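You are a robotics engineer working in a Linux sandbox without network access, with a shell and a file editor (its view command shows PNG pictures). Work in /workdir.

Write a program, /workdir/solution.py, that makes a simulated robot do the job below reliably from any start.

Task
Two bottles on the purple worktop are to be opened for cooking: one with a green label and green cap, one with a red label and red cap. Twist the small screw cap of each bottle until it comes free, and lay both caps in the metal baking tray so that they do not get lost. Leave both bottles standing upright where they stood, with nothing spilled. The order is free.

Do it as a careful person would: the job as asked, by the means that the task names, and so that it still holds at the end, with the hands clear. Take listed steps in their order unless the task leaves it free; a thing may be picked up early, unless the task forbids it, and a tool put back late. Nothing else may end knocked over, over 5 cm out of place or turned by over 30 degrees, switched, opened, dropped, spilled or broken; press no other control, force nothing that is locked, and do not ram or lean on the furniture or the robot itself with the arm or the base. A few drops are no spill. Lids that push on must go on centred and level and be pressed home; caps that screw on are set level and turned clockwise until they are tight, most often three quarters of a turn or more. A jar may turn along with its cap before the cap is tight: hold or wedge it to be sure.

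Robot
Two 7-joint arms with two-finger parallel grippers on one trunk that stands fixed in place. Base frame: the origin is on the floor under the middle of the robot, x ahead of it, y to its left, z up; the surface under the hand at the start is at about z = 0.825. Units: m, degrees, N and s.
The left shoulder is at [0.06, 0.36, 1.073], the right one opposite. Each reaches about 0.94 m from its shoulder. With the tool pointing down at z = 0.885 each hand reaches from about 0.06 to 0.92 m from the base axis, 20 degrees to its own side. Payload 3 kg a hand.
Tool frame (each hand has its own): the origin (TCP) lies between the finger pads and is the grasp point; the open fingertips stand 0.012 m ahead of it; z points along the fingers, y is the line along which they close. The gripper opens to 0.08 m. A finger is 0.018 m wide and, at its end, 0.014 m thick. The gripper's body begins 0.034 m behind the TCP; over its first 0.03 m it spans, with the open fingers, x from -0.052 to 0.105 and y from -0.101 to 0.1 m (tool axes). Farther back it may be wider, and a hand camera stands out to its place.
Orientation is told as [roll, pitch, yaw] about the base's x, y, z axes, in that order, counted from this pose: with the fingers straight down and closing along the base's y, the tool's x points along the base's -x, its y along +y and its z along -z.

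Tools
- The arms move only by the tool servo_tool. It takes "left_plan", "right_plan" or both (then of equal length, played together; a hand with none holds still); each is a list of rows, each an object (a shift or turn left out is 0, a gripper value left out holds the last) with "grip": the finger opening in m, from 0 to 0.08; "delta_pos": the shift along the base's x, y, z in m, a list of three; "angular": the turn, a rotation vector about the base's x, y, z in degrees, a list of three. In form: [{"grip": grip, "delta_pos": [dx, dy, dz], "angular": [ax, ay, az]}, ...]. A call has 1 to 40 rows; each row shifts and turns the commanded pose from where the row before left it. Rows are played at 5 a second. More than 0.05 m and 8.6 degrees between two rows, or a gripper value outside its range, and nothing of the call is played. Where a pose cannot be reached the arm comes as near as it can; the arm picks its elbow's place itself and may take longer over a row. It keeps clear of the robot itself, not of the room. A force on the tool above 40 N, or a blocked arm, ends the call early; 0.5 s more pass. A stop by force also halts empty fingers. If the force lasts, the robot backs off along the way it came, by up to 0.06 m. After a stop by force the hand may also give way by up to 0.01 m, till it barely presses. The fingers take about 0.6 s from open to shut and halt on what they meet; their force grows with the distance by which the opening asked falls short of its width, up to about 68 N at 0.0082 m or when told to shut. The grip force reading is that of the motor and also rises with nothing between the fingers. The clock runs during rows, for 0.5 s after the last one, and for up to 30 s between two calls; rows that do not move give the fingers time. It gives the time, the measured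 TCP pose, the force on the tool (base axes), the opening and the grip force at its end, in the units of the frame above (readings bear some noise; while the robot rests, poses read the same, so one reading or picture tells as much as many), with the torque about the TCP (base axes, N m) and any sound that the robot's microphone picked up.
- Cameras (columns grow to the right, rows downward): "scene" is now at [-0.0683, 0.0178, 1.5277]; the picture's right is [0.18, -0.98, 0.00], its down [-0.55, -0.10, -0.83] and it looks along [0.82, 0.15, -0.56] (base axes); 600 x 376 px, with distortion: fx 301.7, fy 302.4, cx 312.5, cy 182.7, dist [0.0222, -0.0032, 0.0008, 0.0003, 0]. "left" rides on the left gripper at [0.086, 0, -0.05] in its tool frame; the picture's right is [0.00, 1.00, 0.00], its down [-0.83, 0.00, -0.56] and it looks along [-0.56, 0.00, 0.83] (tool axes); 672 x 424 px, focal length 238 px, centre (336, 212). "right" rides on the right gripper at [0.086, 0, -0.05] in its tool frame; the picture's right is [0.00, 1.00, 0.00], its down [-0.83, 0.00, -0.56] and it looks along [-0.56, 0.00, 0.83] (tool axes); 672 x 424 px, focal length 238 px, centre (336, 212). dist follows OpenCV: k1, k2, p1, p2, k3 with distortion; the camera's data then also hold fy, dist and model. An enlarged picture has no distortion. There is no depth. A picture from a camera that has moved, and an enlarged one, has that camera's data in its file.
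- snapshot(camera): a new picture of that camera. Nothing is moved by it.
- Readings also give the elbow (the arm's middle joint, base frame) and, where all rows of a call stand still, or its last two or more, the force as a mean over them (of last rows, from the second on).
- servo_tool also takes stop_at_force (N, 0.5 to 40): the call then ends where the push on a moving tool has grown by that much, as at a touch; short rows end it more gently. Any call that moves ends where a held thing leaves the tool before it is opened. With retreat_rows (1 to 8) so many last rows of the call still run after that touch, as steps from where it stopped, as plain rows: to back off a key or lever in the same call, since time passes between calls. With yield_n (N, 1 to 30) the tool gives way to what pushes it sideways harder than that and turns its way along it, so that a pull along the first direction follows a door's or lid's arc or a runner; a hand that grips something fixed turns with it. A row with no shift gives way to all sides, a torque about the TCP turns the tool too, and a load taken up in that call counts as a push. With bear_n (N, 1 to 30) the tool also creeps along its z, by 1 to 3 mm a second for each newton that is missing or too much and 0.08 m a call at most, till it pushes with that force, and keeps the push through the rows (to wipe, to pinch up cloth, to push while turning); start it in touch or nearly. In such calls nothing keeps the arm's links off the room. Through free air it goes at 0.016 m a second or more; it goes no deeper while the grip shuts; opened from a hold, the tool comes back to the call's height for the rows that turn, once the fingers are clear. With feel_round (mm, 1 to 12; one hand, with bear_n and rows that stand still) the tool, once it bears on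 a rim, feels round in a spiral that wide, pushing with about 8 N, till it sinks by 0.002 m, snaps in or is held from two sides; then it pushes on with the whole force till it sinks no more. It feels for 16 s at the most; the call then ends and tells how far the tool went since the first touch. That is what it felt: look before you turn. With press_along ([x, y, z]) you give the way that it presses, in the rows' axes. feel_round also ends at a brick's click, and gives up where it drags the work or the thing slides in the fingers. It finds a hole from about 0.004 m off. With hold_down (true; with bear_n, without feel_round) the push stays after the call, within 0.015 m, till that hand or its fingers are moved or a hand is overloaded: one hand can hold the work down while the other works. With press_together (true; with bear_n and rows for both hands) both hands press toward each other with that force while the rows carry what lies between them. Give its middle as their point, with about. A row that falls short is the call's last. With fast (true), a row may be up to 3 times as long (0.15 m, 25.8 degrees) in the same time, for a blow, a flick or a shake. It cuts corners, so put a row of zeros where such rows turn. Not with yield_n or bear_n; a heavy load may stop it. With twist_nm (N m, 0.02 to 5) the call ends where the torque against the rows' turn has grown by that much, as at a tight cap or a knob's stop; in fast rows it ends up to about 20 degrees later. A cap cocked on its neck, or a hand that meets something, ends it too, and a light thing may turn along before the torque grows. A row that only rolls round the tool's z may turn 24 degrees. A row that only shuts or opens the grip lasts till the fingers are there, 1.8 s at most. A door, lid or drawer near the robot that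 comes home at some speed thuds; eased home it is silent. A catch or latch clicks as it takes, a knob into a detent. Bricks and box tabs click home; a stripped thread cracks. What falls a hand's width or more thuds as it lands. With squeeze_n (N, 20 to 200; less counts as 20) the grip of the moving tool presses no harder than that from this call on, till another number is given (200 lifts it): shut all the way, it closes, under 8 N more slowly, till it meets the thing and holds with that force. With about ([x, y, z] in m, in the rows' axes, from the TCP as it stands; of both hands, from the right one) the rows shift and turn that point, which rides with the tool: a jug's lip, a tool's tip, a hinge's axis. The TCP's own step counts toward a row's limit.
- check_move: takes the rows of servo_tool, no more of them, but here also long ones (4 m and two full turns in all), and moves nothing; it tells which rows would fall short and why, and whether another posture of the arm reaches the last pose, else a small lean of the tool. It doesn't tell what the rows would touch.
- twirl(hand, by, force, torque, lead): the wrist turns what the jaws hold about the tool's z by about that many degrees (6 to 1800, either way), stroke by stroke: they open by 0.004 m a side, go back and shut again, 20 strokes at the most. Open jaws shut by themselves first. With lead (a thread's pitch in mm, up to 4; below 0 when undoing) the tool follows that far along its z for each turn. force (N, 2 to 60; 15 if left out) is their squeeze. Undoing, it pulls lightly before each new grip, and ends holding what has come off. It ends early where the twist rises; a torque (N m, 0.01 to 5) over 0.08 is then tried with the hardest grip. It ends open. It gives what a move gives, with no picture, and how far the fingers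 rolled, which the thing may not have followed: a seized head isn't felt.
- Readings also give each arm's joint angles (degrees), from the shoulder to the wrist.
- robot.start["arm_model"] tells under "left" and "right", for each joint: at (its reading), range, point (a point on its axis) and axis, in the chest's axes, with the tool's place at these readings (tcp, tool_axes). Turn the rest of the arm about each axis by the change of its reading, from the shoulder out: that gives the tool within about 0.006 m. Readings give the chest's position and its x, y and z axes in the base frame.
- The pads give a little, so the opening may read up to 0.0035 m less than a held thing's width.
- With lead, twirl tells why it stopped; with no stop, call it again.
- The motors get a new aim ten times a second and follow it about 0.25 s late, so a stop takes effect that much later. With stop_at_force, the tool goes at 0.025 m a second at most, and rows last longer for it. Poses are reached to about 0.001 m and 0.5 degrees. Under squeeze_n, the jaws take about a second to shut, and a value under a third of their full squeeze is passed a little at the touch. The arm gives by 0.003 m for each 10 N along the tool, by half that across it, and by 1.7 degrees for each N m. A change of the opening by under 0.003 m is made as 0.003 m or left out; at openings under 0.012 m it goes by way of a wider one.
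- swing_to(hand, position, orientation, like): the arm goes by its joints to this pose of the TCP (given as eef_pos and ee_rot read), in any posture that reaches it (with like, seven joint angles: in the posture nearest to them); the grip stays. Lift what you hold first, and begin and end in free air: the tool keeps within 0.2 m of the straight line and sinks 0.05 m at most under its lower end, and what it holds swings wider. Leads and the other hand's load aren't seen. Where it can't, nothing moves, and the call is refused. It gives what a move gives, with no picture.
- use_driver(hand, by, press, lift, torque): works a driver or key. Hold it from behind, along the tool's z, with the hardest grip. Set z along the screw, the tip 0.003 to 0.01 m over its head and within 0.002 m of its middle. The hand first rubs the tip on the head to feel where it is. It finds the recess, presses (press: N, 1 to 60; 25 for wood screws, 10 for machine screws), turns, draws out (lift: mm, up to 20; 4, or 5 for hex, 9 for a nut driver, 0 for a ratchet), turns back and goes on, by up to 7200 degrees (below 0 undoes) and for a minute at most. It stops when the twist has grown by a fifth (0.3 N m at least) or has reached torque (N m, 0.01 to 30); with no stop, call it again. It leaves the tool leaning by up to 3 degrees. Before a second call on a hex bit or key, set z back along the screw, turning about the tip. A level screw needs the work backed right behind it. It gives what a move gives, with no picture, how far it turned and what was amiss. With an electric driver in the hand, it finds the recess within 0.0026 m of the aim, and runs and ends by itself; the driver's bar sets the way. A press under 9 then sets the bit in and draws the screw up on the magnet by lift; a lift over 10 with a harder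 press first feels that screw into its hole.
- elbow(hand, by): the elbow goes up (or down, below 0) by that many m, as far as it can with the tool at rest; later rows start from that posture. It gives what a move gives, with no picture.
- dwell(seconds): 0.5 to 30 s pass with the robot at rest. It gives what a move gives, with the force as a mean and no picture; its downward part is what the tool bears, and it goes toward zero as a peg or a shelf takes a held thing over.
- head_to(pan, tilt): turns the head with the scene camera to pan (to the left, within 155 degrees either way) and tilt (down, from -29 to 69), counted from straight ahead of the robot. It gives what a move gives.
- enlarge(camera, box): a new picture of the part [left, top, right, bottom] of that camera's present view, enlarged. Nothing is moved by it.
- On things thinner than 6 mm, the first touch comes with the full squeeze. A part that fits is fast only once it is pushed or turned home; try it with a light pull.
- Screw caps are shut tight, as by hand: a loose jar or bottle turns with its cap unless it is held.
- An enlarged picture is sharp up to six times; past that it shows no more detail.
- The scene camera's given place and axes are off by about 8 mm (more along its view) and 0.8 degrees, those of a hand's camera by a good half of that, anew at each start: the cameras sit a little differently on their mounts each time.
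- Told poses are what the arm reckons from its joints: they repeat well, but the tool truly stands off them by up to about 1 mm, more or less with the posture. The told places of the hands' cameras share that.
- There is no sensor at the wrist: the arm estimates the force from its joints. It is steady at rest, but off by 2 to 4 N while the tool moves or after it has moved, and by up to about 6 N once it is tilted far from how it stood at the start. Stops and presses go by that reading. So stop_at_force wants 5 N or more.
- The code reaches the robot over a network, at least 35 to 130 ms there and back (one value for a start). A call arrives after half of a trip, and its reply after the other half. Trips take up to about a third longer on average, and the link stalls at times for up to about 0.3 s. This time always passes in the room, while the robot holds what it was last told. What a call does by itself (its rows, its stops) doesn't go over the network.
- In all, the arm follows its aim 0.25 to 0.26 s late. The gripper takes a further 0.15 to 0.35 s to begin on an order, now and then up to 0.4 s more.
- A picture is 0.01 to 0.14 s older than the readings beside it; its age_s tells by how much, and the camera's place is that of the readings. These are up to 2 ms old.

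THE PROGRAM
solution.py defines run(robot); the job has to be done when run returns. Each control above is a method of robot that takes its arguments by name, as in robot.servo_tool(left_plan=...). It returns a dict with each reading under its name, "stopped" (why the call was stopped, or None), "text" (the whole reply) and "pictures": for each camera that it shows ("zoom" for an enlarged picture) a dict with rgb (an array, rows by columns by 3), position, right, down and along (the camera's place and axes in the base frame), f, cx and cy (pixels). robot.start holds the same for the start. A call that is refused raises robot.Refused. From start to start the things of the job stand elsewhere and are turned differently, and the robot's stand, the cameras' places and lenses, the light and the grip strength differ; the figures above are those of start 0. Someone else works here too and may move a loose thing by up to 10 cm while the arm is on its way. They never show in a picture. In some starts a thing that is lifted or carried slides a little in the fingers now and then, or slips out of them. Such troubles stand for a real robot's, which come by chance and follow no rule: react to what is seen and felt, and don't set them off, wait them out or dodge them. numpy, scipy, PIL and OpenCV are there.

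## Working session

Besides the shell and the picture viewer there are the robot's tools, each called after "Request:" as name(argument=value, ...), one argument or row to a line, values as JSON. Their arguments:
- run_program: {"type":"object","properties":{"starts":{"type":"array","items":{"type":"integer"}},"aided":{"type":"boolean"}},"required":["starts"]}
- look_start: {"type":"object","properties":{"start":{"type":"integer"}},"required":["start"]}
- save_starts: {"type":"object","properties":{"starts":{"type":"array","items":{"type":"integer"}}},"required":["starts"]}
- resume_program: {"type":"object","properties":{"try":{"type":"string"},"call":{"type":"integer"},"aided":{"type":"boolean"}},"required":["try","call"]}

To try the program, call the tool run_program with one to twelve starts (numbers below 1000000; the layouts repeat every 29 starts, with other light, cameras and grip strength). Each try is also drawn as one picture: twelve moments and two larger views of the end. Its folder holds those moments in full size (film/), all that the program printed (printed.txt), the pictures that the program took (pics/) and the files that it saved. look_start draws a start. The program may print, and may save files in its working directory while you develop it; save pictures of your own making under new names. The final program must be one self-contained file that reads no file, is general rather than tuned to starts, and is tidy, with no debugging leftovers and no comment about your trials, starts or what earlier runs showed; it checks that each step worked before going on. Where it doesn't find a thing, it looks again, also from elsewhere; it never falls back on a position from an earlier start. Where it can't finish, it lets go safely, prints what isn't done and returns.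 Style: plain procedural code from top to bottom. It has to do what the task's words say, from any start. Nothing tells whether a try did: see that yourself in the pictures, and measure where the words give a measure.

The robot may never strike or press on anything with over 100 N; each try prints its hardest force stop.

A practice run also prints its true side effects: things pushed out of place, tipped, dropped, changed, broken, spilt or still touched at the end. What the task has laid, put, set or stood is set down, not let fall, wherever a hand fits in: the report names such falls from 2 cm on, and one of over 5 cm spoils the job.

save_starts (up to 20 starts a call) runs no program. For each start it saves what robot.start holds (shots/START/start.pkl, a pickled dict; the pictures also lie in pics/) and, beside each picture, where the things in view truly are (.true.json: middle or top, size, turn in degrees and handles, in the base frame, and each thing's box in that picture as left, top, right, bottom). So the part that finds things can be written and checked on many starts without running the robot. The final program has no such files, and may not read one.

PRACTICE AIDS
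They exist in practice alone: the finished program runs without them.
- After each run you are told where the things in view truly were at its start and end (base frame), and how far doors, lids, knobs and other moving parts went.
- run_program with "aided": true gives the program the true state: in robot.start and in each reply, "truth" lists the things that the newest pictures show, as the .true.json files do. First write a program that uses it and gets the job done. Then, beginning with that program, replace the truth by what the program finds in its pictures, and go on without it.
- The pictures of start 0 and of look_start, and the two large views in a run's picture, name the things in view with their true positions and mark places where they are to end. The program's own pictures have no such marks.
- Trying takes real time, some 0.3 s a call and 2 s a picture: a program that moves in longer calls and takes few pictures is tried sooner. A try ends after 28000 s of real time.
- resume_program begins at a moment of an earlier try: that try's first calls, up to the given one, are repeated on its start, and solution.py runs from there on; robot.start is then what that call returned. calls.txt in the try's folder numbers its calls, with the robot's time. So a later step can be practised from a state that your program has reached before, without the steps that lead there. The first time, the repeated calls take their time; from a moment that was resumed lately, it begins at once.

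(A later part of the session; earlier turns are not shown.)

```bash
cd /workdir && ls -la . src dev && cat build.py && cat src/a_head.py && cat src/b_see.py
```

```text
.:
total 80
drwxr-xr-x  8 agent agent  4096 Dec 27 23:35 .
drwxr-xr-x 22 root  root   4096 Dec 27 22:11 ..
-rw-r--r--  1 agent agent   367 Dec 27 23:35 build.py
drwxr-xr-x  2 agent agent  4096 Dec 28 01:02 dev
drwxr-xr-x  2 agent agent  4096 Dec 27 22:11 pics
drwxr-xr-x 25 agent agent  4096 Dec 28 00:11 runs
drwxr-xr-x 42 agent agent  4096 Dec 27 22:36 shots
-rw-r--r--  1 agent agent 44035 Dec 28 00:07 solution.py
drwxr-xr-x  2 agent agent  4096 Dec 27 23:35 src
drwxr-xr-x  3 agent agent  4096 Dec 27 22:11 start0

dev:
total 17144
drwxr-xr-x 2 agent agent    4096 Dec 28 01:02 .
drwxr-xr-x 8 agent agent    4096 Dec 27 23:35 ..
-rw-r--r-- 1 agent agent 1236407 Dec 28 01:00 a.png
-rw-r--r-- 1 agent agent    2048 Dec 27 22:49 base.py
-rw-r--r-- 1 agent agent    2757 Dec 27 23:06 cal.pkl
-rw-r--r-- 1 agent agent    2464 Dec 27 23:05 cal.py
-rw-r--r-- 1 agent agent 1758620 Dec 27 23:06 f0.png
-rw-r--r-- 1 agent agent 1760732 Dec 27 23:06 f1.png
-rw-r--r-- 1 agent agent     321 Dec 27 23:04 io_.py
-rw-r--r-- 1 agent agent    1822 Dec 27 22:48 kin.py
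-rw-r--r-- 1 agent agent 4140629 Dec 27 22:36 m0.png
-rw-r--r-- 1 agent agent 4282492 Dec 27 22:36 m1.png
-rw-r--r-- 1 agent agent 4200505 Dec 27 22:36 m2.png
-rw-r--r-- 1 agent agent     429 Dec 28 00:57 m_006_start22.pkl
-rw-r--r-- 1 agent agent     429 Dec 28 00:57 m_007_start0.pkl
-rw-r--r-- 1 agent agent     429 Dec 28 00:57 m_007_start1.pkl
-rw-r--r-- 1 agent agent     429 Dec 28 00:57 m_007_start10.pkl
-rw-r--r-- 1 agent agent     429 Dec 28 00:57 m_007_start11.pkl
-rw-r--r-- 1 agent agent     429 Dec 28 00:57 m_007_start14.pkl
-rw-r--r-- 1 agent agent     429 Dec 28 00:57 m_007_start17.pkl
-rw-r--r-- 1 agent agent     429 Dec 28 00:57 m_007_start18.pkl
-rw-r--r-- 1 agent agent     429 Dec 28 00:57 m_007_start19.pkl
-rw-r--r-- 1 agent agent     429 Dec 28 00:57 m_007_start23.pkl
-rw-r--r-- 1 agent agent     429 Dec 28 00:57 m_007_start24.pkl
-rw-r--r-- 1 agent agent     429 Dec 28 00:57 m_007_start26.pkl
-rw-r--r-- 1 agent agent     429 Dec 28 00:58 m_007_start7.pkl
-rw-r--r-- 1 agent agent     496 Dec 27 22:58 mont.py
-rw-r--r-- 1 agent agent    2481 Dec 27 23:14 mounts.pkl
-rw-r--r-- 1 agent agent    2533 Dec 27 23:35 proxy.py
-rw-r--r-- 1 agent agent    2278 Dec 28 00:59 runs.py
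-rwxr-xr-x 1 agent agent     287 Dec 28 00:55 seg.sh
-rw-r--r-- 1 agent agent    1494 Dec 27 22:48 t1.py
-rw-r--r-- 1 agent agent    1394 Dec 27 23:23 t10.py
-rw-r--r-- 1 agent agent    1487 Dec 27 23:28 t11.py
-rw-r--r-- 1 agent agent    1087 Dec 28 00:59 t12.py
-rw-r--r-- 1 agent agent     970 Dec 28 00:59 t13.py
-rw-r--r-- 1 agent agent     354 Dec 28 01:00 t14.py
-rw-r--r-- 1 agent agent    1226 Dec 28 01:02 t15.py
-rw-r--r-- 1 agent agent     933 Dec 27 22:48 t2.py
-rw-r--r-- 1 agent agent    2223 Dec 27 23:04 t3.py
-rw-r--r-- 1 agent agent    1616 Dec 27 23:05 t4.py
-rw-r--r-- 1 agent agent    2880 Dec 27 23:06 t5.py
-rw-r--r-- 1 agent agent    1806 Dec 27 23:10 t6.py
-rw-r--r-- 1 agent agent    1710 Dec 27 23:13 t7.py
-rw-r--r-- 1 agent agent    1205 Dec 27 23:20 t8.py
-rw-r--r-- 1 agent agent    1381 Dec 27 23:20 t9.py
-rw-r--r-- 1 agent agent     801 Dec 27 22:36 truth.py

src:
total 60
drwxr-xr-x 2 agent agent  4096 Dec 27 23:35 .
drwxr-xr-x 8 agent agent  4096 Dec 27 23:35 ..
-rw-r--r-- 1 agent agent  2484 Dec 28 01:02 a_head.py
-rw-r--r-- 1 agent agent 13680 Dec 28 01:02 b_see.py
-rw-r--r-- 1 agent agent  3540 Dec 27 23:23 c_arm.py
-rw-r--r-- 1 agent agent 10870 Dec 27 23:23 d_plan.py
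-rw-r--r-- 1 agent agent  3201 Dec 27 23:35 e_move.py
-rw-r--r-- 1 agent agent 10514 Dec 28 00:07 f_job.py
import sys, glob, re
s = ''.join(open(f).read() for f in sorted(glob.glob('/workdir/src/*.py')))
if 'final' in sys.argv:
    s = ''.join(l for l in s.splitlines(True) if not re.match(r'\s*debug\(', l))
else:
    s += open('/workdir/dev/proxy.py').read()
compile(s, 'solution.py', 'exec')
open('/workdir/solution.py', 'w').write(s)
print(len(s.splitlines()), 'lines')
"""Unscrew the caps of the green and the red bottle and lay them in the baking tray.

The left hand holds a bottle by its body and sets it down where the right hand reaches the cap
from above. The right hand twists the cap off and lays it in the tray, and the bottle goes back
to its place. A bottle beyond the left hand's reach is fetched and put back by the right hand,
and one that is in the way is set aside meanwhile.
"""
import cv2
import numpy as np
from scipy.optimize import least_squares
from scipy.spatial.distance import cdist
from scipy.spatial.transform import Rotation

# The things of the job (m). Heights are counted from the worktop.
TOP = 0.825
BOTTLE_R, LABEL_LOW, LABEL_HIGH = 0.034, 0.037, 0.124
CAP_R, CAP_LOW, CAP_HIGH = 0.017, 0.235, 0.251
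TRAY_HALF = np.array([0.18, 0.13])
COLOURS = ('green', 'red')

# Tool poses are [x, y, z, roll, pitch, yaw]. The right hand's views mirror the left hand's.
HANDS = ('left', 'right')
OTHER = {'green': 'red', 'red': 'green', 'left': 'right', 'right': 'left'}
MIRROR = {'left': np.ones(6), 'right': np.array([1, -1, 1, -1, 1, -1])}
LOOKOUT = np.array([0.44, 0.40, 1.28, 0, -18, -28])
SURVEY = np.array([[0.50, 0.36, 1.25, 0, 0, -45], [0.60, 0.30, 1.22, 0, 22, -10],
                   [0.52, 0.24, 1.25, 0, 0, 35], [0.48, 0.27, 1.22, -20, -12, 0]])
SURVEY_SHIFTS = np.array([[0, 0, 0, 0, 0, 0], [0.04, -0.04, 0.02, 0, -6, 0], [0.03, 0.06, 0.03, 0, 4, -8]])

# A bottle is held from the side, at the top of its straight part, with the hand camera below.
HOLD_Z, HOLD_PITCH, HOLD_SHORT, LIFT = TOP + 0.131, -78, 0.004, 0.014
STAND_OFF, BACK_OFF, ABOVE_Z, CLEAR_Z = 0.08, 0.04, TOP + 0.375, TOP + 0.415
# A cap is held from above, with the fingertips level with its lower edge.
CAP_GRIP, CAP_LOOK_Z, CAP_TRAVEL_Z = 0.012, TOP + 0.075, TOP + 0.305
BOTTLE_SQUEEZE, CAP_SQUEEZE = 62, 45
ROUNDS = 9


class Trouble(Exception):
    """A step did not work out."""


def heading(degrees):
    a = np.radians(degrees)
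    return np.stack([np.cos(a), np.sin(a)], -1)


def bearing(vector):
    return np.degrees(np.arctan2(vector[..., 1], vector[..., 0]))


def length(vector):
    return np.linalg.norm(vector, axis=-1)


def at_height(xy, z):
    xy = np.asarray(xy, float)
    return np.concatenate([xy, np.broadcast_to(np.asarray(z, float), xy.shape[:-1])[..., None]], -1)


def grid(low, high, step):
    axes = [np.arange(a, b + 1e-9, step) for a, b in zip(low, high)]
    return np.stack(np.meshgrid(*axes, indexing='ij'), -1)


# ---------------------------------------------------------------- pictures

def camera_axes(raw):
    return np.column_stack([raw['right'], raw['down'], raw['along']])


def matched_rays(raws):
    """Rows of (picture, other picture, ray, other ray) for features seen in two pictures."""
    sift = cv2.SIFT_create(nfeatures=2500, contrastThreshold=0.012, enable_precise_upscale=True)
    found = {}
    for i, raw in enumerate(raws):
        keys, desc = sift.detectAndCompute(cv2.cvtColor(raw['rgb'], cv2.COLOR_RGB2GRAY), None)
        if len(keys) > 10:
            uv = np.array([k.pt for k in keys]) + 0.5
            rays = at_height((uv - [raw['cx'], raw['cy']]) / raw['f'], 1.0)
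            found[i] = rays / np.linalg.norm(rays, axis=1, keepdims=True), np.sqrt(desc / desc.sum(1, keepdims=True))
    rows = []
    for i, j in [(i, j) for i in found for j in found if j < i]:
        for best, second in cv2.BFMatcher().knnMatch(found[i][1], found[j][1], k=2):
            a, b = found[i][0][best.queryIdx], found[j][0][best.trainIdx]
            if best.distance < 0.8 * second.distance and np.linalg.norm(a - b) > 0.02:
                rows.append([i, j, *a, *b])
    return np.array(rows).reshape(-1, 8)


def calibrate(raws):
    """How a hand camera truly sits on its mount, and its colour cast; None if the views don't tell."""
    axes = np.array([camera_axes(raw) for raw in raws])
    places = np.array([raw['position'] for raw in raws])

    def miss(offset, rows):
        turned, moved = axes @ Rotation.from_rotvec(offset[3:]).as_matrix(), places + axes @ offset[:3]
        i, j = rows[:, 0].astype(int), rows[:, 1].astype(int)
        a = np.einsum('nij,nj->ni', turned[i], rows[:, 2:5])
        b = np.einsum('nij,nj->ni', turned[j], rows[:, 5:8])
        na, nb = np.cross(moved[i] - moved[j], a), np.cross(moved[i] - moved[j], b)
        return raws[0]['f'] * np.sum(na * b, 1) / np.sqrt(np.sum(na ** 2 + nb ** 2, 1) + 1e-12)

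    offset = np.zeros(6)
    rows = matched_rays(raws)
    rows = rows[np.abs(miss(offset, rows)) < 8]
    if len(rows) < 300:
        return None
    for scale in (2.0, 0.4):
        offset = least_squares(miss, offset, args=(rows,), loss='cauchy', f_scale=scale,
                               x_scale=0.01, bounds=(-0.04, 0.04)).x
    if np.median(np.abs(miss(offset, rows))) > 0.4:
        return None
    pixels = np.concatenate([raw['rgb'][::3, ::3].reshape(-1, 3) for raw in raws]).astype(float)
    most = pixels.max(1)
    pale = pixels[(most > 70) & (most < 250) & (np.ptp(pixels, axis=1) < 0.25 * most)]
    return {'offset': offset, 'cast': np.median(pale / pale.mean(1, keepdims=True), axis=0)}


def ramp(value, zero, one):
    return np.clip((value - zero) / (one - zero), 0, 1)


def develop(raw, mount):
    """A picture with its true camera pose and a soft mask for each colour that matters."""
    image = (raw['rgb'] / mount['cast'] / 255).astype(np.float32)
    hue, sat, val = cv2.split(cv2.cvtColor(cv2.GaussianBlur(image, (0, 0), 0.8), cv2.COLOR_RGB2HSV))
    hue = (hue + 180) % 360 - 180
    lit = ramp(val, 0.04, 0.08)
    grey = lit * ramp(sat, 0.28, 0.18) * (1 - ramp(sat, 0.08, 0.14) * ramp(np.abs(hue + 45), 45, 30))
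    grey[int(raw['cy']) + 45:] = 0  # the hand's own fingers fill the lower part
    axes = camera_axes(raw)
    return {'image': image, 'f': raw['f'], 'centre': np.array([raw['cx'], raw['cy']]) - 0.5,
            'place': raw['position'] + axes @ mount['offset'][:3],
            'axes': axes @ Rotation.from_rotvec(mount['offset'][3:]).as_matrix(),
            'green': lit * ramp(sat, 0.28, 0.40) * ramp(hue, 41, 47) * ramp(hue, 90, 75),
            'red': lit * ramp(sat, 0.36, 0.46) * ramp(hue, -17, -11) * ramp(hue, 12, 6),
            'purple': lit * ramp(sat, 0.10, 0.20) * ramp(hue, -85, -65) * ramp(hue, -12, -20),
            'grey': grey}


def project(pic, points):
    local = (points - pic['place']) @ pic['axes']
    uv = pic['f'] * local[..., :2] / np.maximum(local[..., 2:], 0.01) + pic['centre']
    return np.where(local[..., 2:] > 0.01, uv, -1000.0)


def sample(image, uv):
    """The image's values at a two-dimensional array of pixel places; 0 outside of it."""
    return cv2.remap(image.astype(np.float32), np.clip(uv, -1000, 5000).astype(np.float32), None, cv2.INTER_LINEAR)


def in_frame(pic, uv, border=3):
    return np.all((uv > border) & (uv < np.array(pic['image'].shape[1::-1]) - 1 - border), axis=-1)


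def plan_view(pics, mask, cells, z):
    """A colour mask on a level grid: its mean over the pictures that show each cell."""
    uvs = [project(pic, at_height(cells, z)) for pic in pics]
    total = sum(sample(pic[mask], uv) for pic, uv in zip(pics, uvs))
    return total / np.maximum(sum(in_frame(pic, uv, 0) * 1.0 for pic, uv in zip(pics, uvs)), 1)


# ---------------------------------------------------------------- finding things

def find_worktop(pics):
    """The near right and far left corner of the worktop's free surface, or None."""
    cells = grid((0.3, -1.0), (1.3, 1.0), 0.005)
    purple = (plan_view(pics, 'purple', cells, TOP) > 0.4).astype(np.uint8)
    count, parts, stats, _ = cv2.connectedComponentsWithStats(purple)
    if count < 2 or stats[1:, cv2.CC_STAT_AREA].max() * 0.005 ** 2 < 0.2:
        return None
    top = parts == 1 + stats[1:, cv2.CC_STAT_AREA].argmax()
    rows, columns = np.flatnonzero(top.sum(1) > 60), np.flatnonzero(top.sum(0) > 12)
    upstand = [0.05, 0.0]
    return np.array([cells[rows[0], columns[0]], cells[rows[-1], columns[-1]] - upstand])


def round_points(pic, xy, radius, angles, heights):
    """Points on upright cylinders at xy; the angles count from the side that faces the camera."""
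    facing = bearing(pic['place'][:2] - xy)
    ring = xy[..., None, :] + np.asarray(radius)[..., None] * heading(facing[..., None] + angles)
    return at_height(ring, TOP + heights)


def outline(pic, place, part):
    """Pixels on the outline of a label or cap, and the outward direction at each.

    The place is the bottle's (x, y) and how much higher than usual the part sits.
    """
    radius, low, high = (BOTTLE_R, LABEL_LOW, LABEL_HIGH) if part == 'label' else (CAP_R, CAP_LOW, CAP_HIGH)
    xy, low, high = place[:2], low + place[2], high + place[2]
    graze = np.degrees(np.arccos(min(radius / max(length(pic['place'][:2] - xy), 1e-6), 0.9)))
    side, arc = np.linspace(0.12, 0.88, 14), np.linspace(-0.8, 0.8, 14)
    lines = [(np.full(14, sign * graze), low + (high - low) * side) for sign in (1, -1)]
    if part == 'label':
        lines += [(graze * arc, np.full(14, h)) for h in (low, high)]
    else:
        lines += [(180 + (180 - graze) * (arc + shift), np.full(14, high)) for shift in (-0.03, 0.03)]
    middle = project(pic, round_points(pic, xy, radius, np.zeros(1), (low + high) / 2))
    uv = np.array([project(pic, round_points(pic, xy, radius, *line)) for line in lines])
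    normal = np.gradient(uv, axis=1)[..., ::-1] * [1, -1]
    normal /= length(normal)[..., None] + 1e-9
    normal *= np.sign(np.sum(normal * (uv - middle), axis=(1, 2)))[:, None, None]
    return uv.reshape(-1, 2), normal.reshape(-1, 2)


def edges_near(image, mask, uv, normal, reach):
    """Where a mask's colour ends along each normal, within reach pixels; and where that is clear."""
    gap = 10
    steps = np.arange(-reach - gap / 4, reach + gap / 4 + 0.01, 0.25)
    path = uv[:, None] + steps[:, None] * normal[:, None]
    inside, rgb = sample(mask, path), sample(image, path)
    change = length(rgb[:, gap + 3:3 - gap] - rgb[:, gap - 3:-3 - gap])
    ends = np.clip(inside[:, :-2 * gap] - inside[:, 2 * gap:], 0, 1)
    best = np.argmax(change * ends, axis=1)
    each = np.arange(len(uv))
    return path[each, best + gap], ends[each, best] > 0.4


def fit_round(pics, colour, xy, part, rise=0.0):
    """Fit a label's or cap's outline. Gives its place and, per picture, the share of it that fits."""
    place = at_height(xy, rise)
    middle = at_height(xy, TOP + (LABEL_HIGH / 1.5 if part == 'label' else CAP_HIGH))
    pixels = [max((middle - pic['place']) @ pic['axes'][:, 2], 0.04) / pic['f'] for pic in pics]
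    masks = [cv2.morphologyEx(pic[colour], cv2.MORPH_CLOSE, np.ones((2 * int(0.003 / pixel) + 1,) * 2))  # hides print
             for pic, pixel in zip(pics, pixels)]
    for reach in (0.008, 0.004, 0.002, 0.002):
        marks = []
        for pic, mask, pixel in zip(pics, masks, pixels):
            uv, normal = outline(pic, place, part)
            edge, clear = edges_near(pic['image'], mask, uv, normal, max(reach / pixel, 2.0))
            marks.append((pic, edge, normal / max(1, 0.0008 / pixel), clear, in_frame(pic, uv)))
        clear, shown = (np.array([mark[k] for mark in marks]) for k in (3, 4))

        def miss(guess):
            return np.array([np.sum((outline(pic, guess, part)[0] - edge) * way, 1) for pic, edge, way, *_ in marks])

        place = least_squares(lambda guess: np.append(miss(guess)[clear & shown], [(guess[2] - rise) / 0.001] * 4),
                              place, loss='cauchy', f_scale=300 * reach, x_scale=0.001, max_nfev=15).x
    return place, np.sum((np.abs(miss(place)) < 1.3) & clear & shown, 1) / np.maximum(shown.sum(1), 40)


def find_bottle(pics, colour, low, high):
    """Where the bottle with this label stands between two corners; None if it isn't seen."""
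    cells = grid(low, high, 0.006).reshape(-1, 2)
    angles, heights = np.meshgrid([-55, -28, 0, 28, 55], np.linspace(LABEL_LOW + 0.008, LABEL_HIGH - 0.008, 5))
    around = np.array([(BOTTLE_R + 0.012, a, h) for a in (-85, 85) for h in (0.05, 0.08, 0.11)]
                      + [(BOTTLE_R, a, h) for a in (-30, 0, 30) for h in (LABEL_LOW - 0.014, LABEL_HIGH + 0.014)])
    score = np.zeros(len(cells))
    for pic in pics:
        inside = sample(pic[colour], project(pic, round_points(pic, cells, BOTTLE_R, angles.ravel(), heights.ravel())))
        outside = sample(pic[colour], project(pic, round_points(pic, cells, *around.T)))
        score += np.maximum(inside.mean(1) - 1.5 * outside.mean(1), 0)
    place, fits = fit_round(pics, colour, cells[score.argmax()], 'label')
    debug('find_bottle', colour, place * 1000, round(score.max(), 2), fits.max().round(2))
    return place[:2] if score.max() > 0.35 and fits.max() > 0.55 and abs(place[2]) < 0.006 else None


def label_edge(pic, colour):
    """The picture row at which the label of a held bottle ends; it changes when the bottle slides."""
    middle = int(pic['centre'][0])
    strip = cv2.morphologyEx(pic[colour][:, middle - 40:middle + 40], cv2.MORPH_CLOSE, np.ones((15, 15)))
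    return np.argmax(np.cumsum(strip.mean(1) - 0.4))


def cap_is_on(pics, colour, xy):
    """Whether a cap of this colour sits on the neck of the bottle at xy."""
    points = at_height(xy + grid((-0.008, -0.008), (0.008, 0.008), 0.004), TOP + CAP_HIGH)
    uvs = [project(pic, points) for pic in pics]
    shares = [sample(pic[colour], uv).mean() for pic, uv in zip(pics, uvs) if in_frame(pic, uv).all()]
    debug('cap_is_on', colour, np.mean(shares))
    return bool(shares) and np.mean(shares) > 0.45


def find_cap(pics, colour, low, high):
    """Where a cap of this colour lies between two corners: a small spot of it on its own; or None."""
    cells = grid(low, high, 0.003)
    apart = length(grid((-0.045, -0.045), (0.045, 0.045), 0.003))
    disc, ring = (band.astype(np.float32) / band.sum() for band in (apart < 0.016, (apart > 0.032) & (apart < 0.045)))
    total, views = 0.0, 0
    for pic in pics:
        uv = project(pic, at_height(cells, TOP + 0.013))
        total += np.maximum(cv2.filter2D(sample(pic[colour], uv), -1, disc - 2 * ring, borderType=cv2.BORDER_CONSTANT), 0)
        views += in_frame(pic, uv)
    score = cv2.GaussianBlur(total / np.maximum(views, (len(pics) + 1) // 2), (0, 0), 2)
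    debug('find_cap', colour, cells.reshape(-1, 2)[score.argmax()], score.max())
    return cells.reshape(-1, 2)[score.argmax()] if score.max() > 0.3 else None


def tray_inset(tray, xy):
    """How far inside the tray's rim points lie (below 0: outside)."""
    local = (xy - tray[:2]) @ np.column_stack([heading(tray[2]), heading(tray[2] + 90)])
    over = np.abs(local) - TRAY_HALF
    return -np.linalg.norm(np.maximum(over, 0), axis=-1) - np.minimum(over.max(-1), 0)


def find_tray(pics, worktop, expected=None):
    """The tray's middle and turn as (x, y, degrees): a grey rectangle with purple around it; or None.

    An expected pose stands unless another one fits clearly better.
    """
    cells = grid(worktop[0], worktop[1], 0.006)
    grey, purple = (plan_view(pics, mask, cells, TOP + 0.015).astype(np.float32) for mask in ('grey', 'purple'))
    patch, turns = grid((-0.27, -0.27), (0.27, 0.27), 0.006), np.arange(0, 180, 3)
    scores = []
    for turn in turns:
        inset = tray_inset(np.array([0, 0, turn]), patch)
        floor, rim, beyond = (band.astype(np.float32) / band.sum() for band in
                              (inset > 0, (inset > 0) & (inset < 0.04), (inset < 0) & (inset > -0.04)))
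        scores.append(cv2.filter2D(grey - purple, -1, floor + rim - beyond, borderType=cv2.BORDER_CONSTANT) / 3)
    scores = np.array(scores)
    turn, row, column = np.unravel_index(scores.argmax(), scores.shape)
    if expected is not None:
        alike = np.abs((turns - expected[2] + 90) % 180 - 90) < 4
        debug('find_tray', scores.max(), scores.max() - scores[alike][:, length(cells - expected[:2]) < 0.015].max())
        if scores[alike][:, length(cells - expected[:2]) < 0.015].max() > scores.max() - 0.06:
            return expected
    return at_height(cells[row, column], turns[turn]) if scores.max() > 0.4 else None
```

```bash
cd /workdir && cat src/c_arm.py src/d_plan.py
```

```text
# ---------------------------------------------------------------- the arms

# The hand and wrist as balls in the tool frame: x, y, z, radius.
HAND_BALLS = np.array(
    [(0, side * y, z, radius) for side in (1, -1) for y, z, radius in (
        (0.047, 0.002, 0.013), (0.054, -0.02, 0.016), (0.088, -0.049, 0.017), (0.025, -0.062, 0.032),
        (0.073, -0.064, 0.032), (0.073, -0.098, 0.032), (0.068, -0.128, 0.028))]
    + [(0.085, 0, -0.052, 0.022), (0.055, 0, -0.075, 0.025), (0, 0, -0.11, 0.047),
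       (0, 0, -0.165, 0.052), (0, 0, -0.235, 0.058)])
# The forearm as balls: back from the wrist, toward its side plate, radius.
FOREARM_BALLS = np.array([(0, 0, 0.062), (0, 0.07, 0.062), (0.08, 0.085, 0.045), (0.15, 0.06, 0.055),
                          (0.22, 0.01, 0.065), (0.3, 0, 0.07)])
BALL_RADII = np.concatenate([HAND_BALLS[:, 3], FOREARM_BALLS[:, 2], [0.11]])


def arm_model(start, hand):
    told = start['arm_model'][hand]
    chest, origin = np.array(start['chest axes']).T, np.array(start['chest position'])
    axis = np.array(told['axis']) @ chest.T
    return {'side': 1 if hand == 'left' else -1, 'at': np.array(told['at']), 'range': np.array(told['range']).T,
            'point': np.array(told['point']) @ chest.T + origin,
            'axis': axis / np.linalg.norm(axis, axis=1, keepdims=True),
            'tcp': chest @ told['tcp'] + origin,
            'tool': Rotation.from_matrix(chest @ np.array(told['tool_axes']).T).as_matrix()}


def forward(arm, q):
    """For rows of joint angles: the TCP, the tool's axes, and each joint's point and axis."""
    turn, shift = np.tile(np.eye(3), (len(q), 1, 1)), np.zeros((len(q), 3))
    points, axes = np.empty((2, len(q), 7, 3))
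    angle = np.radians(q - arm['at'])[..., None, None]
    for j in range(7):
        points[:, j], axes[:, j] = turn @ arm['point'][j] + shift, turn @ arm['axis'][j]
        k = np.cross(np.eye(3), arm['axis'][j])
        turn = turn @ (np.eye(3) + np.sin(angle[:, j]) * k + (1 - np.cos(angle[:, j])) * (k @ k))
        shift = points[:, j] - turn @ arm['point'][j]
    return turn @ arm['tcp'] + shift, turn @ arm['tool'], points, axes


def rotation_of(pose):
    return Rotation.from_euler('xyz', pose[..., 3:], degrees=True)


def inverse(arm, q, poses, rounds):
    """The joint angles nearest to q that reach tool poses, as the servo finds them, and the miss."""
    place, axes = poses[:, :3], rotation_of(poses).as_matrix() * [-1, 1, -1]
    for left in range(rounds, -1, -1):
        tcp, tool, points, joint_axes = forward(arm, q)
        miss = np.hstack([place - tcp, 0.3 * Rotation.from_matrix(axes @ tool.transpose(0, 2, 1)).as_rotvec()])
        if left:
            jac = np.concatenate([np.cross(joint_axes, tcp[:, None] - points), 0.3 * joint_axes], 2)
            step = (jac @ np.linalg.solve(jac.transpose(0, 2, 1) @ jac + 1e-4 * np.eye(6), miss[..., None]))[..., 0]
            step /= np.maximum(1, 2 * np.abs(step).max(1, keepdims=True))
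            q = np.clip(q + np.degrees(step), *arm['range'])
    return q, np.linalg.norm(miss, axis=1)


def balls(arm, q):
    """The middles of the balls that stand for the hand, forearm and elbow."""
    tcp, tool, points, axes = forward(arm, q)
    wrist, elbow = points[:, 4:5], points[:, 3:4]
    back, plate = arm['side'] * axes[:, 4:5], -arm['side'] * axes[:, 5:6]
    return np.concatenate([tcp[:, None] + HAND_BALLS[:, :3] @ tool.transpose(0, 2, 1),
                           wrist + FOREARM_BALLS[:, :1] * back + FOREARM_BALLS[:, 1:2] * plate, elbow], 1)


def posture(cell, hand, poses):
    """Joint angles with the elbow up, for poses from above or from the side, and the miss."""
    arm = cell['arms'][hand]
    swing = -arm['side'] * bearing(poses[:, :2] - arm['point'][0, :2])
    q = np.where(poses[:, 4:5] < -45, [[-25.0, 0, 10, 110, 105, 50, -130]], [[0.0, -20, 0, 110, 0, 90, 0]])
    q[:, 0] += swing
    return inverse(arm, q, poses, 14)


def hold_pose(stop, back=0.0, z=HOLD_Z):
    """The pose that holds a bottle at a stop (x, y, the hand's heading), or stands back from it."""
    place = at_height(stop[..., :2] - (HOLD_SHORT + back) * heading(stop[..., 2]), z)
    return np.concatenate([place, stop[..., 2:] * [0, 0, 1] + [0, HOLD_PITCH, 0]], -1)


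def top_pose(xy, z, yaw):
    return np.concatenate([at_height(xy, z), np.asarray(yaw)[..., None] * [0, 0, 1]], -1)


# ---------------------------------------------------------------- planning

def tightness(room, least, plenty):
    """A cost: 0 with plenty of room, 1 with the least that will do, infinite with less."""
    return np.where(room < least, np.inf, ramp(room, plenty, least) ** 2)


def room_around(cell, middles, bottles, other_arm):
    """The smallest gap from an arm's balls to the bottles, the other arm and the kitchen."""
    (front, right), (back, left) = cell['worktop']
    x, y, z = np.moveaxis(middles, -1, 0)
    gaps = [back + 0.07 - x, y - right + 0.06,
            np.maximum(z - TOP - 0.005, left + 0.11 - y),  # the stove
            np.maximum.reduce([front + 0.2 - x, y - right - 0.18, TOP + 0.24 - z])]  # the hanging cord
    gaps += [length(middles - at_height(np.broadcast_to(xy, x.shape + (2,)), np.minimum(z, TOP + 0.225))) - BOTTLE_R
             for xy in bottles]
    gaps.append((cdist(middles.reshape(-1, 3), other_arm) - BALL_RADII).min(1).reshape(x.shape) - 0.015)
    return (np.minimum.reduce(gaps) - BALL_RADII).min(1)


def rehearse(cell, hand, q, route, bottles, other_q=None):
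    """Follow routes (lists of poses, one row a route) from postures q. Gives the end postures and costs."""
    arm, other = cell['arms'][hand], OTHER[hand]
    other_arm = balls(cell['arms'][other], (cell['lookout'][other] if other_q is None else other_q)[None])[0]
    q, cost = q.copy(), np.zeros(len(q))
    for a, b in zip(route, route[1:]):
        steps = np.ceil(np.maximum(length((b - a)[:, :3]) / 0.03, length((b - a)[:, 3:]) / 10) + 1e-6)
        for step in range(1, int(steps.max(initial=0)) + 1):
            on = np.flatnonzero((step <= steps) & np.isfinite(cost))
            if len(on):
                q[on], miss = inverse(arm, q[on], a[on] + (b - a)[on] * (step / steps[on, None]), 2)
                play = np.minimum(q[on] - arm['range'][0], arm['range'][1] - q[on]).min(1)
                play = np.where(miss < 0.001, np.minimum(play, q[on, 3] - 30), 0)  # 30: the elbow is straight
                room = room_around(cell, balls(arm, q[on]), bottles, other_arm)
                cost[on] = np.maximum(cost[on], 0.5 * tightness(play, 5, 20) + tightness(room, 0.008, 0.05))
    return q, cost


def best_of(ways, count):
    """The cheapest of many ways, each with its stops, first and last posture and cost."""
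    order = np.argsort(ways['cost'])[:count]
    return {key: value[order[np.isfinite(ways['cost'][order])]] for key, value in ways.items()}


def ways_in(cell, hand, spots, others):
    """Ways to come down beside a bottle at any of these spots and put the fingers round it."""
    arm = cell['arms'][hand]
    inward = -arm['side'] * np.arange(12, 90, 6)
    spots = np.repeat(spots, len(inward), 0)
    stops = at_height(spots, bearing(spots - arm['point'][0, :2]) + np.resize(inward, len(spots)))
    route = [hold_pose(stops, STAND_OFF, CLEAR_Z), hold_pose(stops, STAND_OFF), hold_pose(stops)]
    first, _ = posture(cell, hand, route[0])
    q, cost = rehearse(cell, hand, first, route[:1] + route, others)
    return best_of({'stops': stops[:, None], 'first': first, 'q': q, 'cost': cost}, None)


def foot_cost(cell, a, b, others):
    """The cost of the gap from a bottle carried from a to b to the tray and the other bottle."""
    path = a + (b - a) * np.linspace(0, 1, 25)[:, None, None]
    gaps = np.minimum.reduce([-tray_inset(cell['tray'], path) - BOTTLE_R]
                             + [length(path - xy) - CAP_R - BOTTLE_R for xy in cell['loose'].values()]
                             + [length(path - xy) - 2 * BOTTLE_R for xy in others])
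    squeeze = np.maximum(0.016 - np.minimum(gaps[0], gaps[-1]), 0)
    return tightness(gaps.min(0) + squeeze, 0.012, 0.04)


def ways_on(cell, hand, ways, spots, others, spot_cost=0.0, turn=None):
    """Ways that go on to carry the bottle to one of the spots; with turn, that far from its first grasp."""
    arm = cell['arms'][hand]
    way, spot, choice = np.indices((len(ways['q']), len(spots), 3)).reshape(3, -1)
    last = ways['stops'][way, -1]
    if turn is None:
        inward = bearing(spots[spot] - arm['point'][0, :2]) - arm['side'] * (12 + 20 * choice)
        yaw, extra = np.where(choice == 0, last[:, 2], inward), 0.0
    else:
        yaw, extra = ways['stops'][way, 0, 2] + turn + 10 * (choice - 1), 0.3 * np.abs(choice - 1)
    stops = at_height(spots[spot], yaw)
    far = length((stops - last)[:, :2]) + 0.002 * np.abs(yaw - last[:, 2])
    cost = (ways['cost'][way] + np.broadcast_to(spot_cost, len(spots))[spot] + extra + far + 0.1 * (far > 0.001)
            + foot_cost(cell, last[:, :2], stops[:, :2], others))
    ways = best_of({'stops': np.concatenate([ways['stops'][way], stops[:, None]], 1),
                    'first': ways['first'][way], 'q': ways['q'][way], 'cost': cost}, 1200)
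    route = [hold_pose(ways['stops'][:, k]) for k in (-2, -1)]
    q, cost = rehearse(cell, hand, ways['q'], route, others)
    return best_of(dict(ways, q=q, cost=ways['cost'] + cost), 150)


def way_out(stops, back=STAND_OFF):
    return [hold_pose(stops), hold_pose(stops, back), hold_pose(stops, back, CLEAR_Z)]


def free_spots(cell, step, others):
    """Spots on the worktop where a bottle can be set down."""
    spots = grid(cell['worktop'][0] + 0.06, cell['worktop'][1] - 0.07, step).reshape(-1, 2)
    gaps = [-tray_inset(cell['tray'], spots) - 0.07] + [length(spots - xy) - 0.12 for xy in others]
    return spots[np.minimum.reduce(gaps) > 0]


def work_spots(cell, others, also):
    """Spots where the right hand reaches a bottle's cap from above, and what each costs."""
    spots = np.vstack([free_spots(cell, 0.03, others), also])
    reach = length(spots - cell['arms']['right']['point'][0, :2])
    cost = 0.3 * tightness(-reach, -0.725, -0.66) + tightness(reach, 0.42, 0.5)
    return spots[np.isfinite(cost)], cost[np.isfinite(cost)]


def plan_trip(cell, hand, colour, bottle, others, uncap, goal, goal_cost=0.0):
    """One hold of a bottle: perhaps to a work spot to be opened, then to a goal.

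    The goal is 'home', 'stay' (at the work spot) or an array of spots to choose from.
    Gives a list of that one trip, or None.
    """
    ways = ways_in(cell, hand, bottle['at'][None], others)
    if uncap:
        spots, cost = work_spots(cell, others, [bottle['at'], bottle['home']])
        ways = ways_on(cell, hand, ways, spots, others, cost)
    if not isinstance(goal, str):
        ways = ways_on(cell, hand, ways, goal, others, goal_cost)
    elif goal == 'home':
        ways = ways_on(cell, hand, ways, bottle['home'][None], others, turn=-bottle['turned'])
    _, cost = rehearse(cell, hand, ways['q'], way_out(ways['stops'][:, -1]), others)
    ways = best_of(dict(ways, cost=ways['cost'] + cost), 1)
    if not len(ways['cost']):
        return None
    stops = ways['stops'][0]
    after = dict(bottle, at=stops[-1, :2], turned=bottle['turned'] + stops[-1, 2] - stops[0, 2],
                 capped=bottle['capped'] and not uncap)
    return [{'hand': hand, 'colour': colour, 'stops': stops, 'first': ways['first'][0], 'uncap': uncap,
             'after': after, 'cost': 1.0 + ways['cost'][0]}]


def cost_of(trips):
    return np.inf if trips is None else sum(trip['cost'] for trip in trips)


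def at_home(bottle):
    return length(bottle['at'] - bottle['home']) < 0.012


def plan_bottle(cell, colour, bottle, others, fetch=True):
    """Trips that leave one bottle open and at its place while the other stands still; or None."""
    if not bottle['capped']:
        if at_home(bottle):
            return []
        return min((plan_trip(cell, hand, colour, bottle, others, False, 'home') for hand in HANDS), key=cost_of)
    plans = [plan_trip(cell, 'left', colour, bottle, others, True, 'home')]
    if cost_of(plans[0]) > 3.5:
        openings = [plan_trip(cell, 'left', colour, bottle, others, True, 'stay')]
        if fetch:
            spots, cost = work_spots(cell, others, np.empty((0, 2)))
            handy = ways_in(cell, 'left', spots, others)
            takes = np.where(cdist(spots, handy['stops'][:, 0, :2]) < 1e-6, handy['cost'], np.inf)
            openings.append(plan_trip(cell, 'right', colour, bottle, others, False, spots,
                                      cost + 2 * takes.min(1, initial=np.inf)))
        for opening in filter(None, openings):
            rest = plan_bottle(cell, colour, opening[0]['after'], others, False)
            plans.append(None if rest is None else opening + rest)
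    return min(plans, key=cost_of)


def plan_both(cell, bottles, first):
    """Trips that finish one bottle and then the other; or None."""
    second = OTHER[first]
    early = plan_bottle(cell, first, bottles[first], [bottles[second]['at']])
    late = None if early is None else plan_bottle(cell, second, bottles[second], [bottles[first]['home']])
    return None if late is None else early + late


def plan_job(cell):
    """Trips that finish the job. Where one bottle hinders work on the other, it is set aside first."""
    bottles = cell['bottles']
    plans = [plan_both(cell, bottles, first) for first in COLOURS]
    for first in COLOURS:
        needed, aside = bottles[first], OTHER[first]
        alone = plan_bottle(cell, first, needed, []) if min(map(cost_of, plans)) > 6 else None
        if not alone or min(map(cost_of, plans)) < cost_of(alone) + 4:
            continue
        stops = np.vstack([np.linspace(a, b, 6) for trip in alone for a, b in zip(trip['stops'], trip['stops'][1:])])
        swept = np.vstack([hold_pose(stops, back)[:, :2] for back in (0, 0.1, 0.2, 0.3)])
        spots = free_spots(cell, 0.05, [needed['at']])
        cost = tightness(cdist(spots, swept).min(1), 0.16, 0.28)
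        for hand in HANDS:
            opening = plan_trip(cell, hand, aside, bottles[aside], [needed['at']], False, spots, cost)
            rest = opening and plan_both(cell, dict(bottles, **{aside: opening[0]['after']}), first)
            plans.append(opening + rest if rest else None)
    return min(plans, key=cost_of)
```

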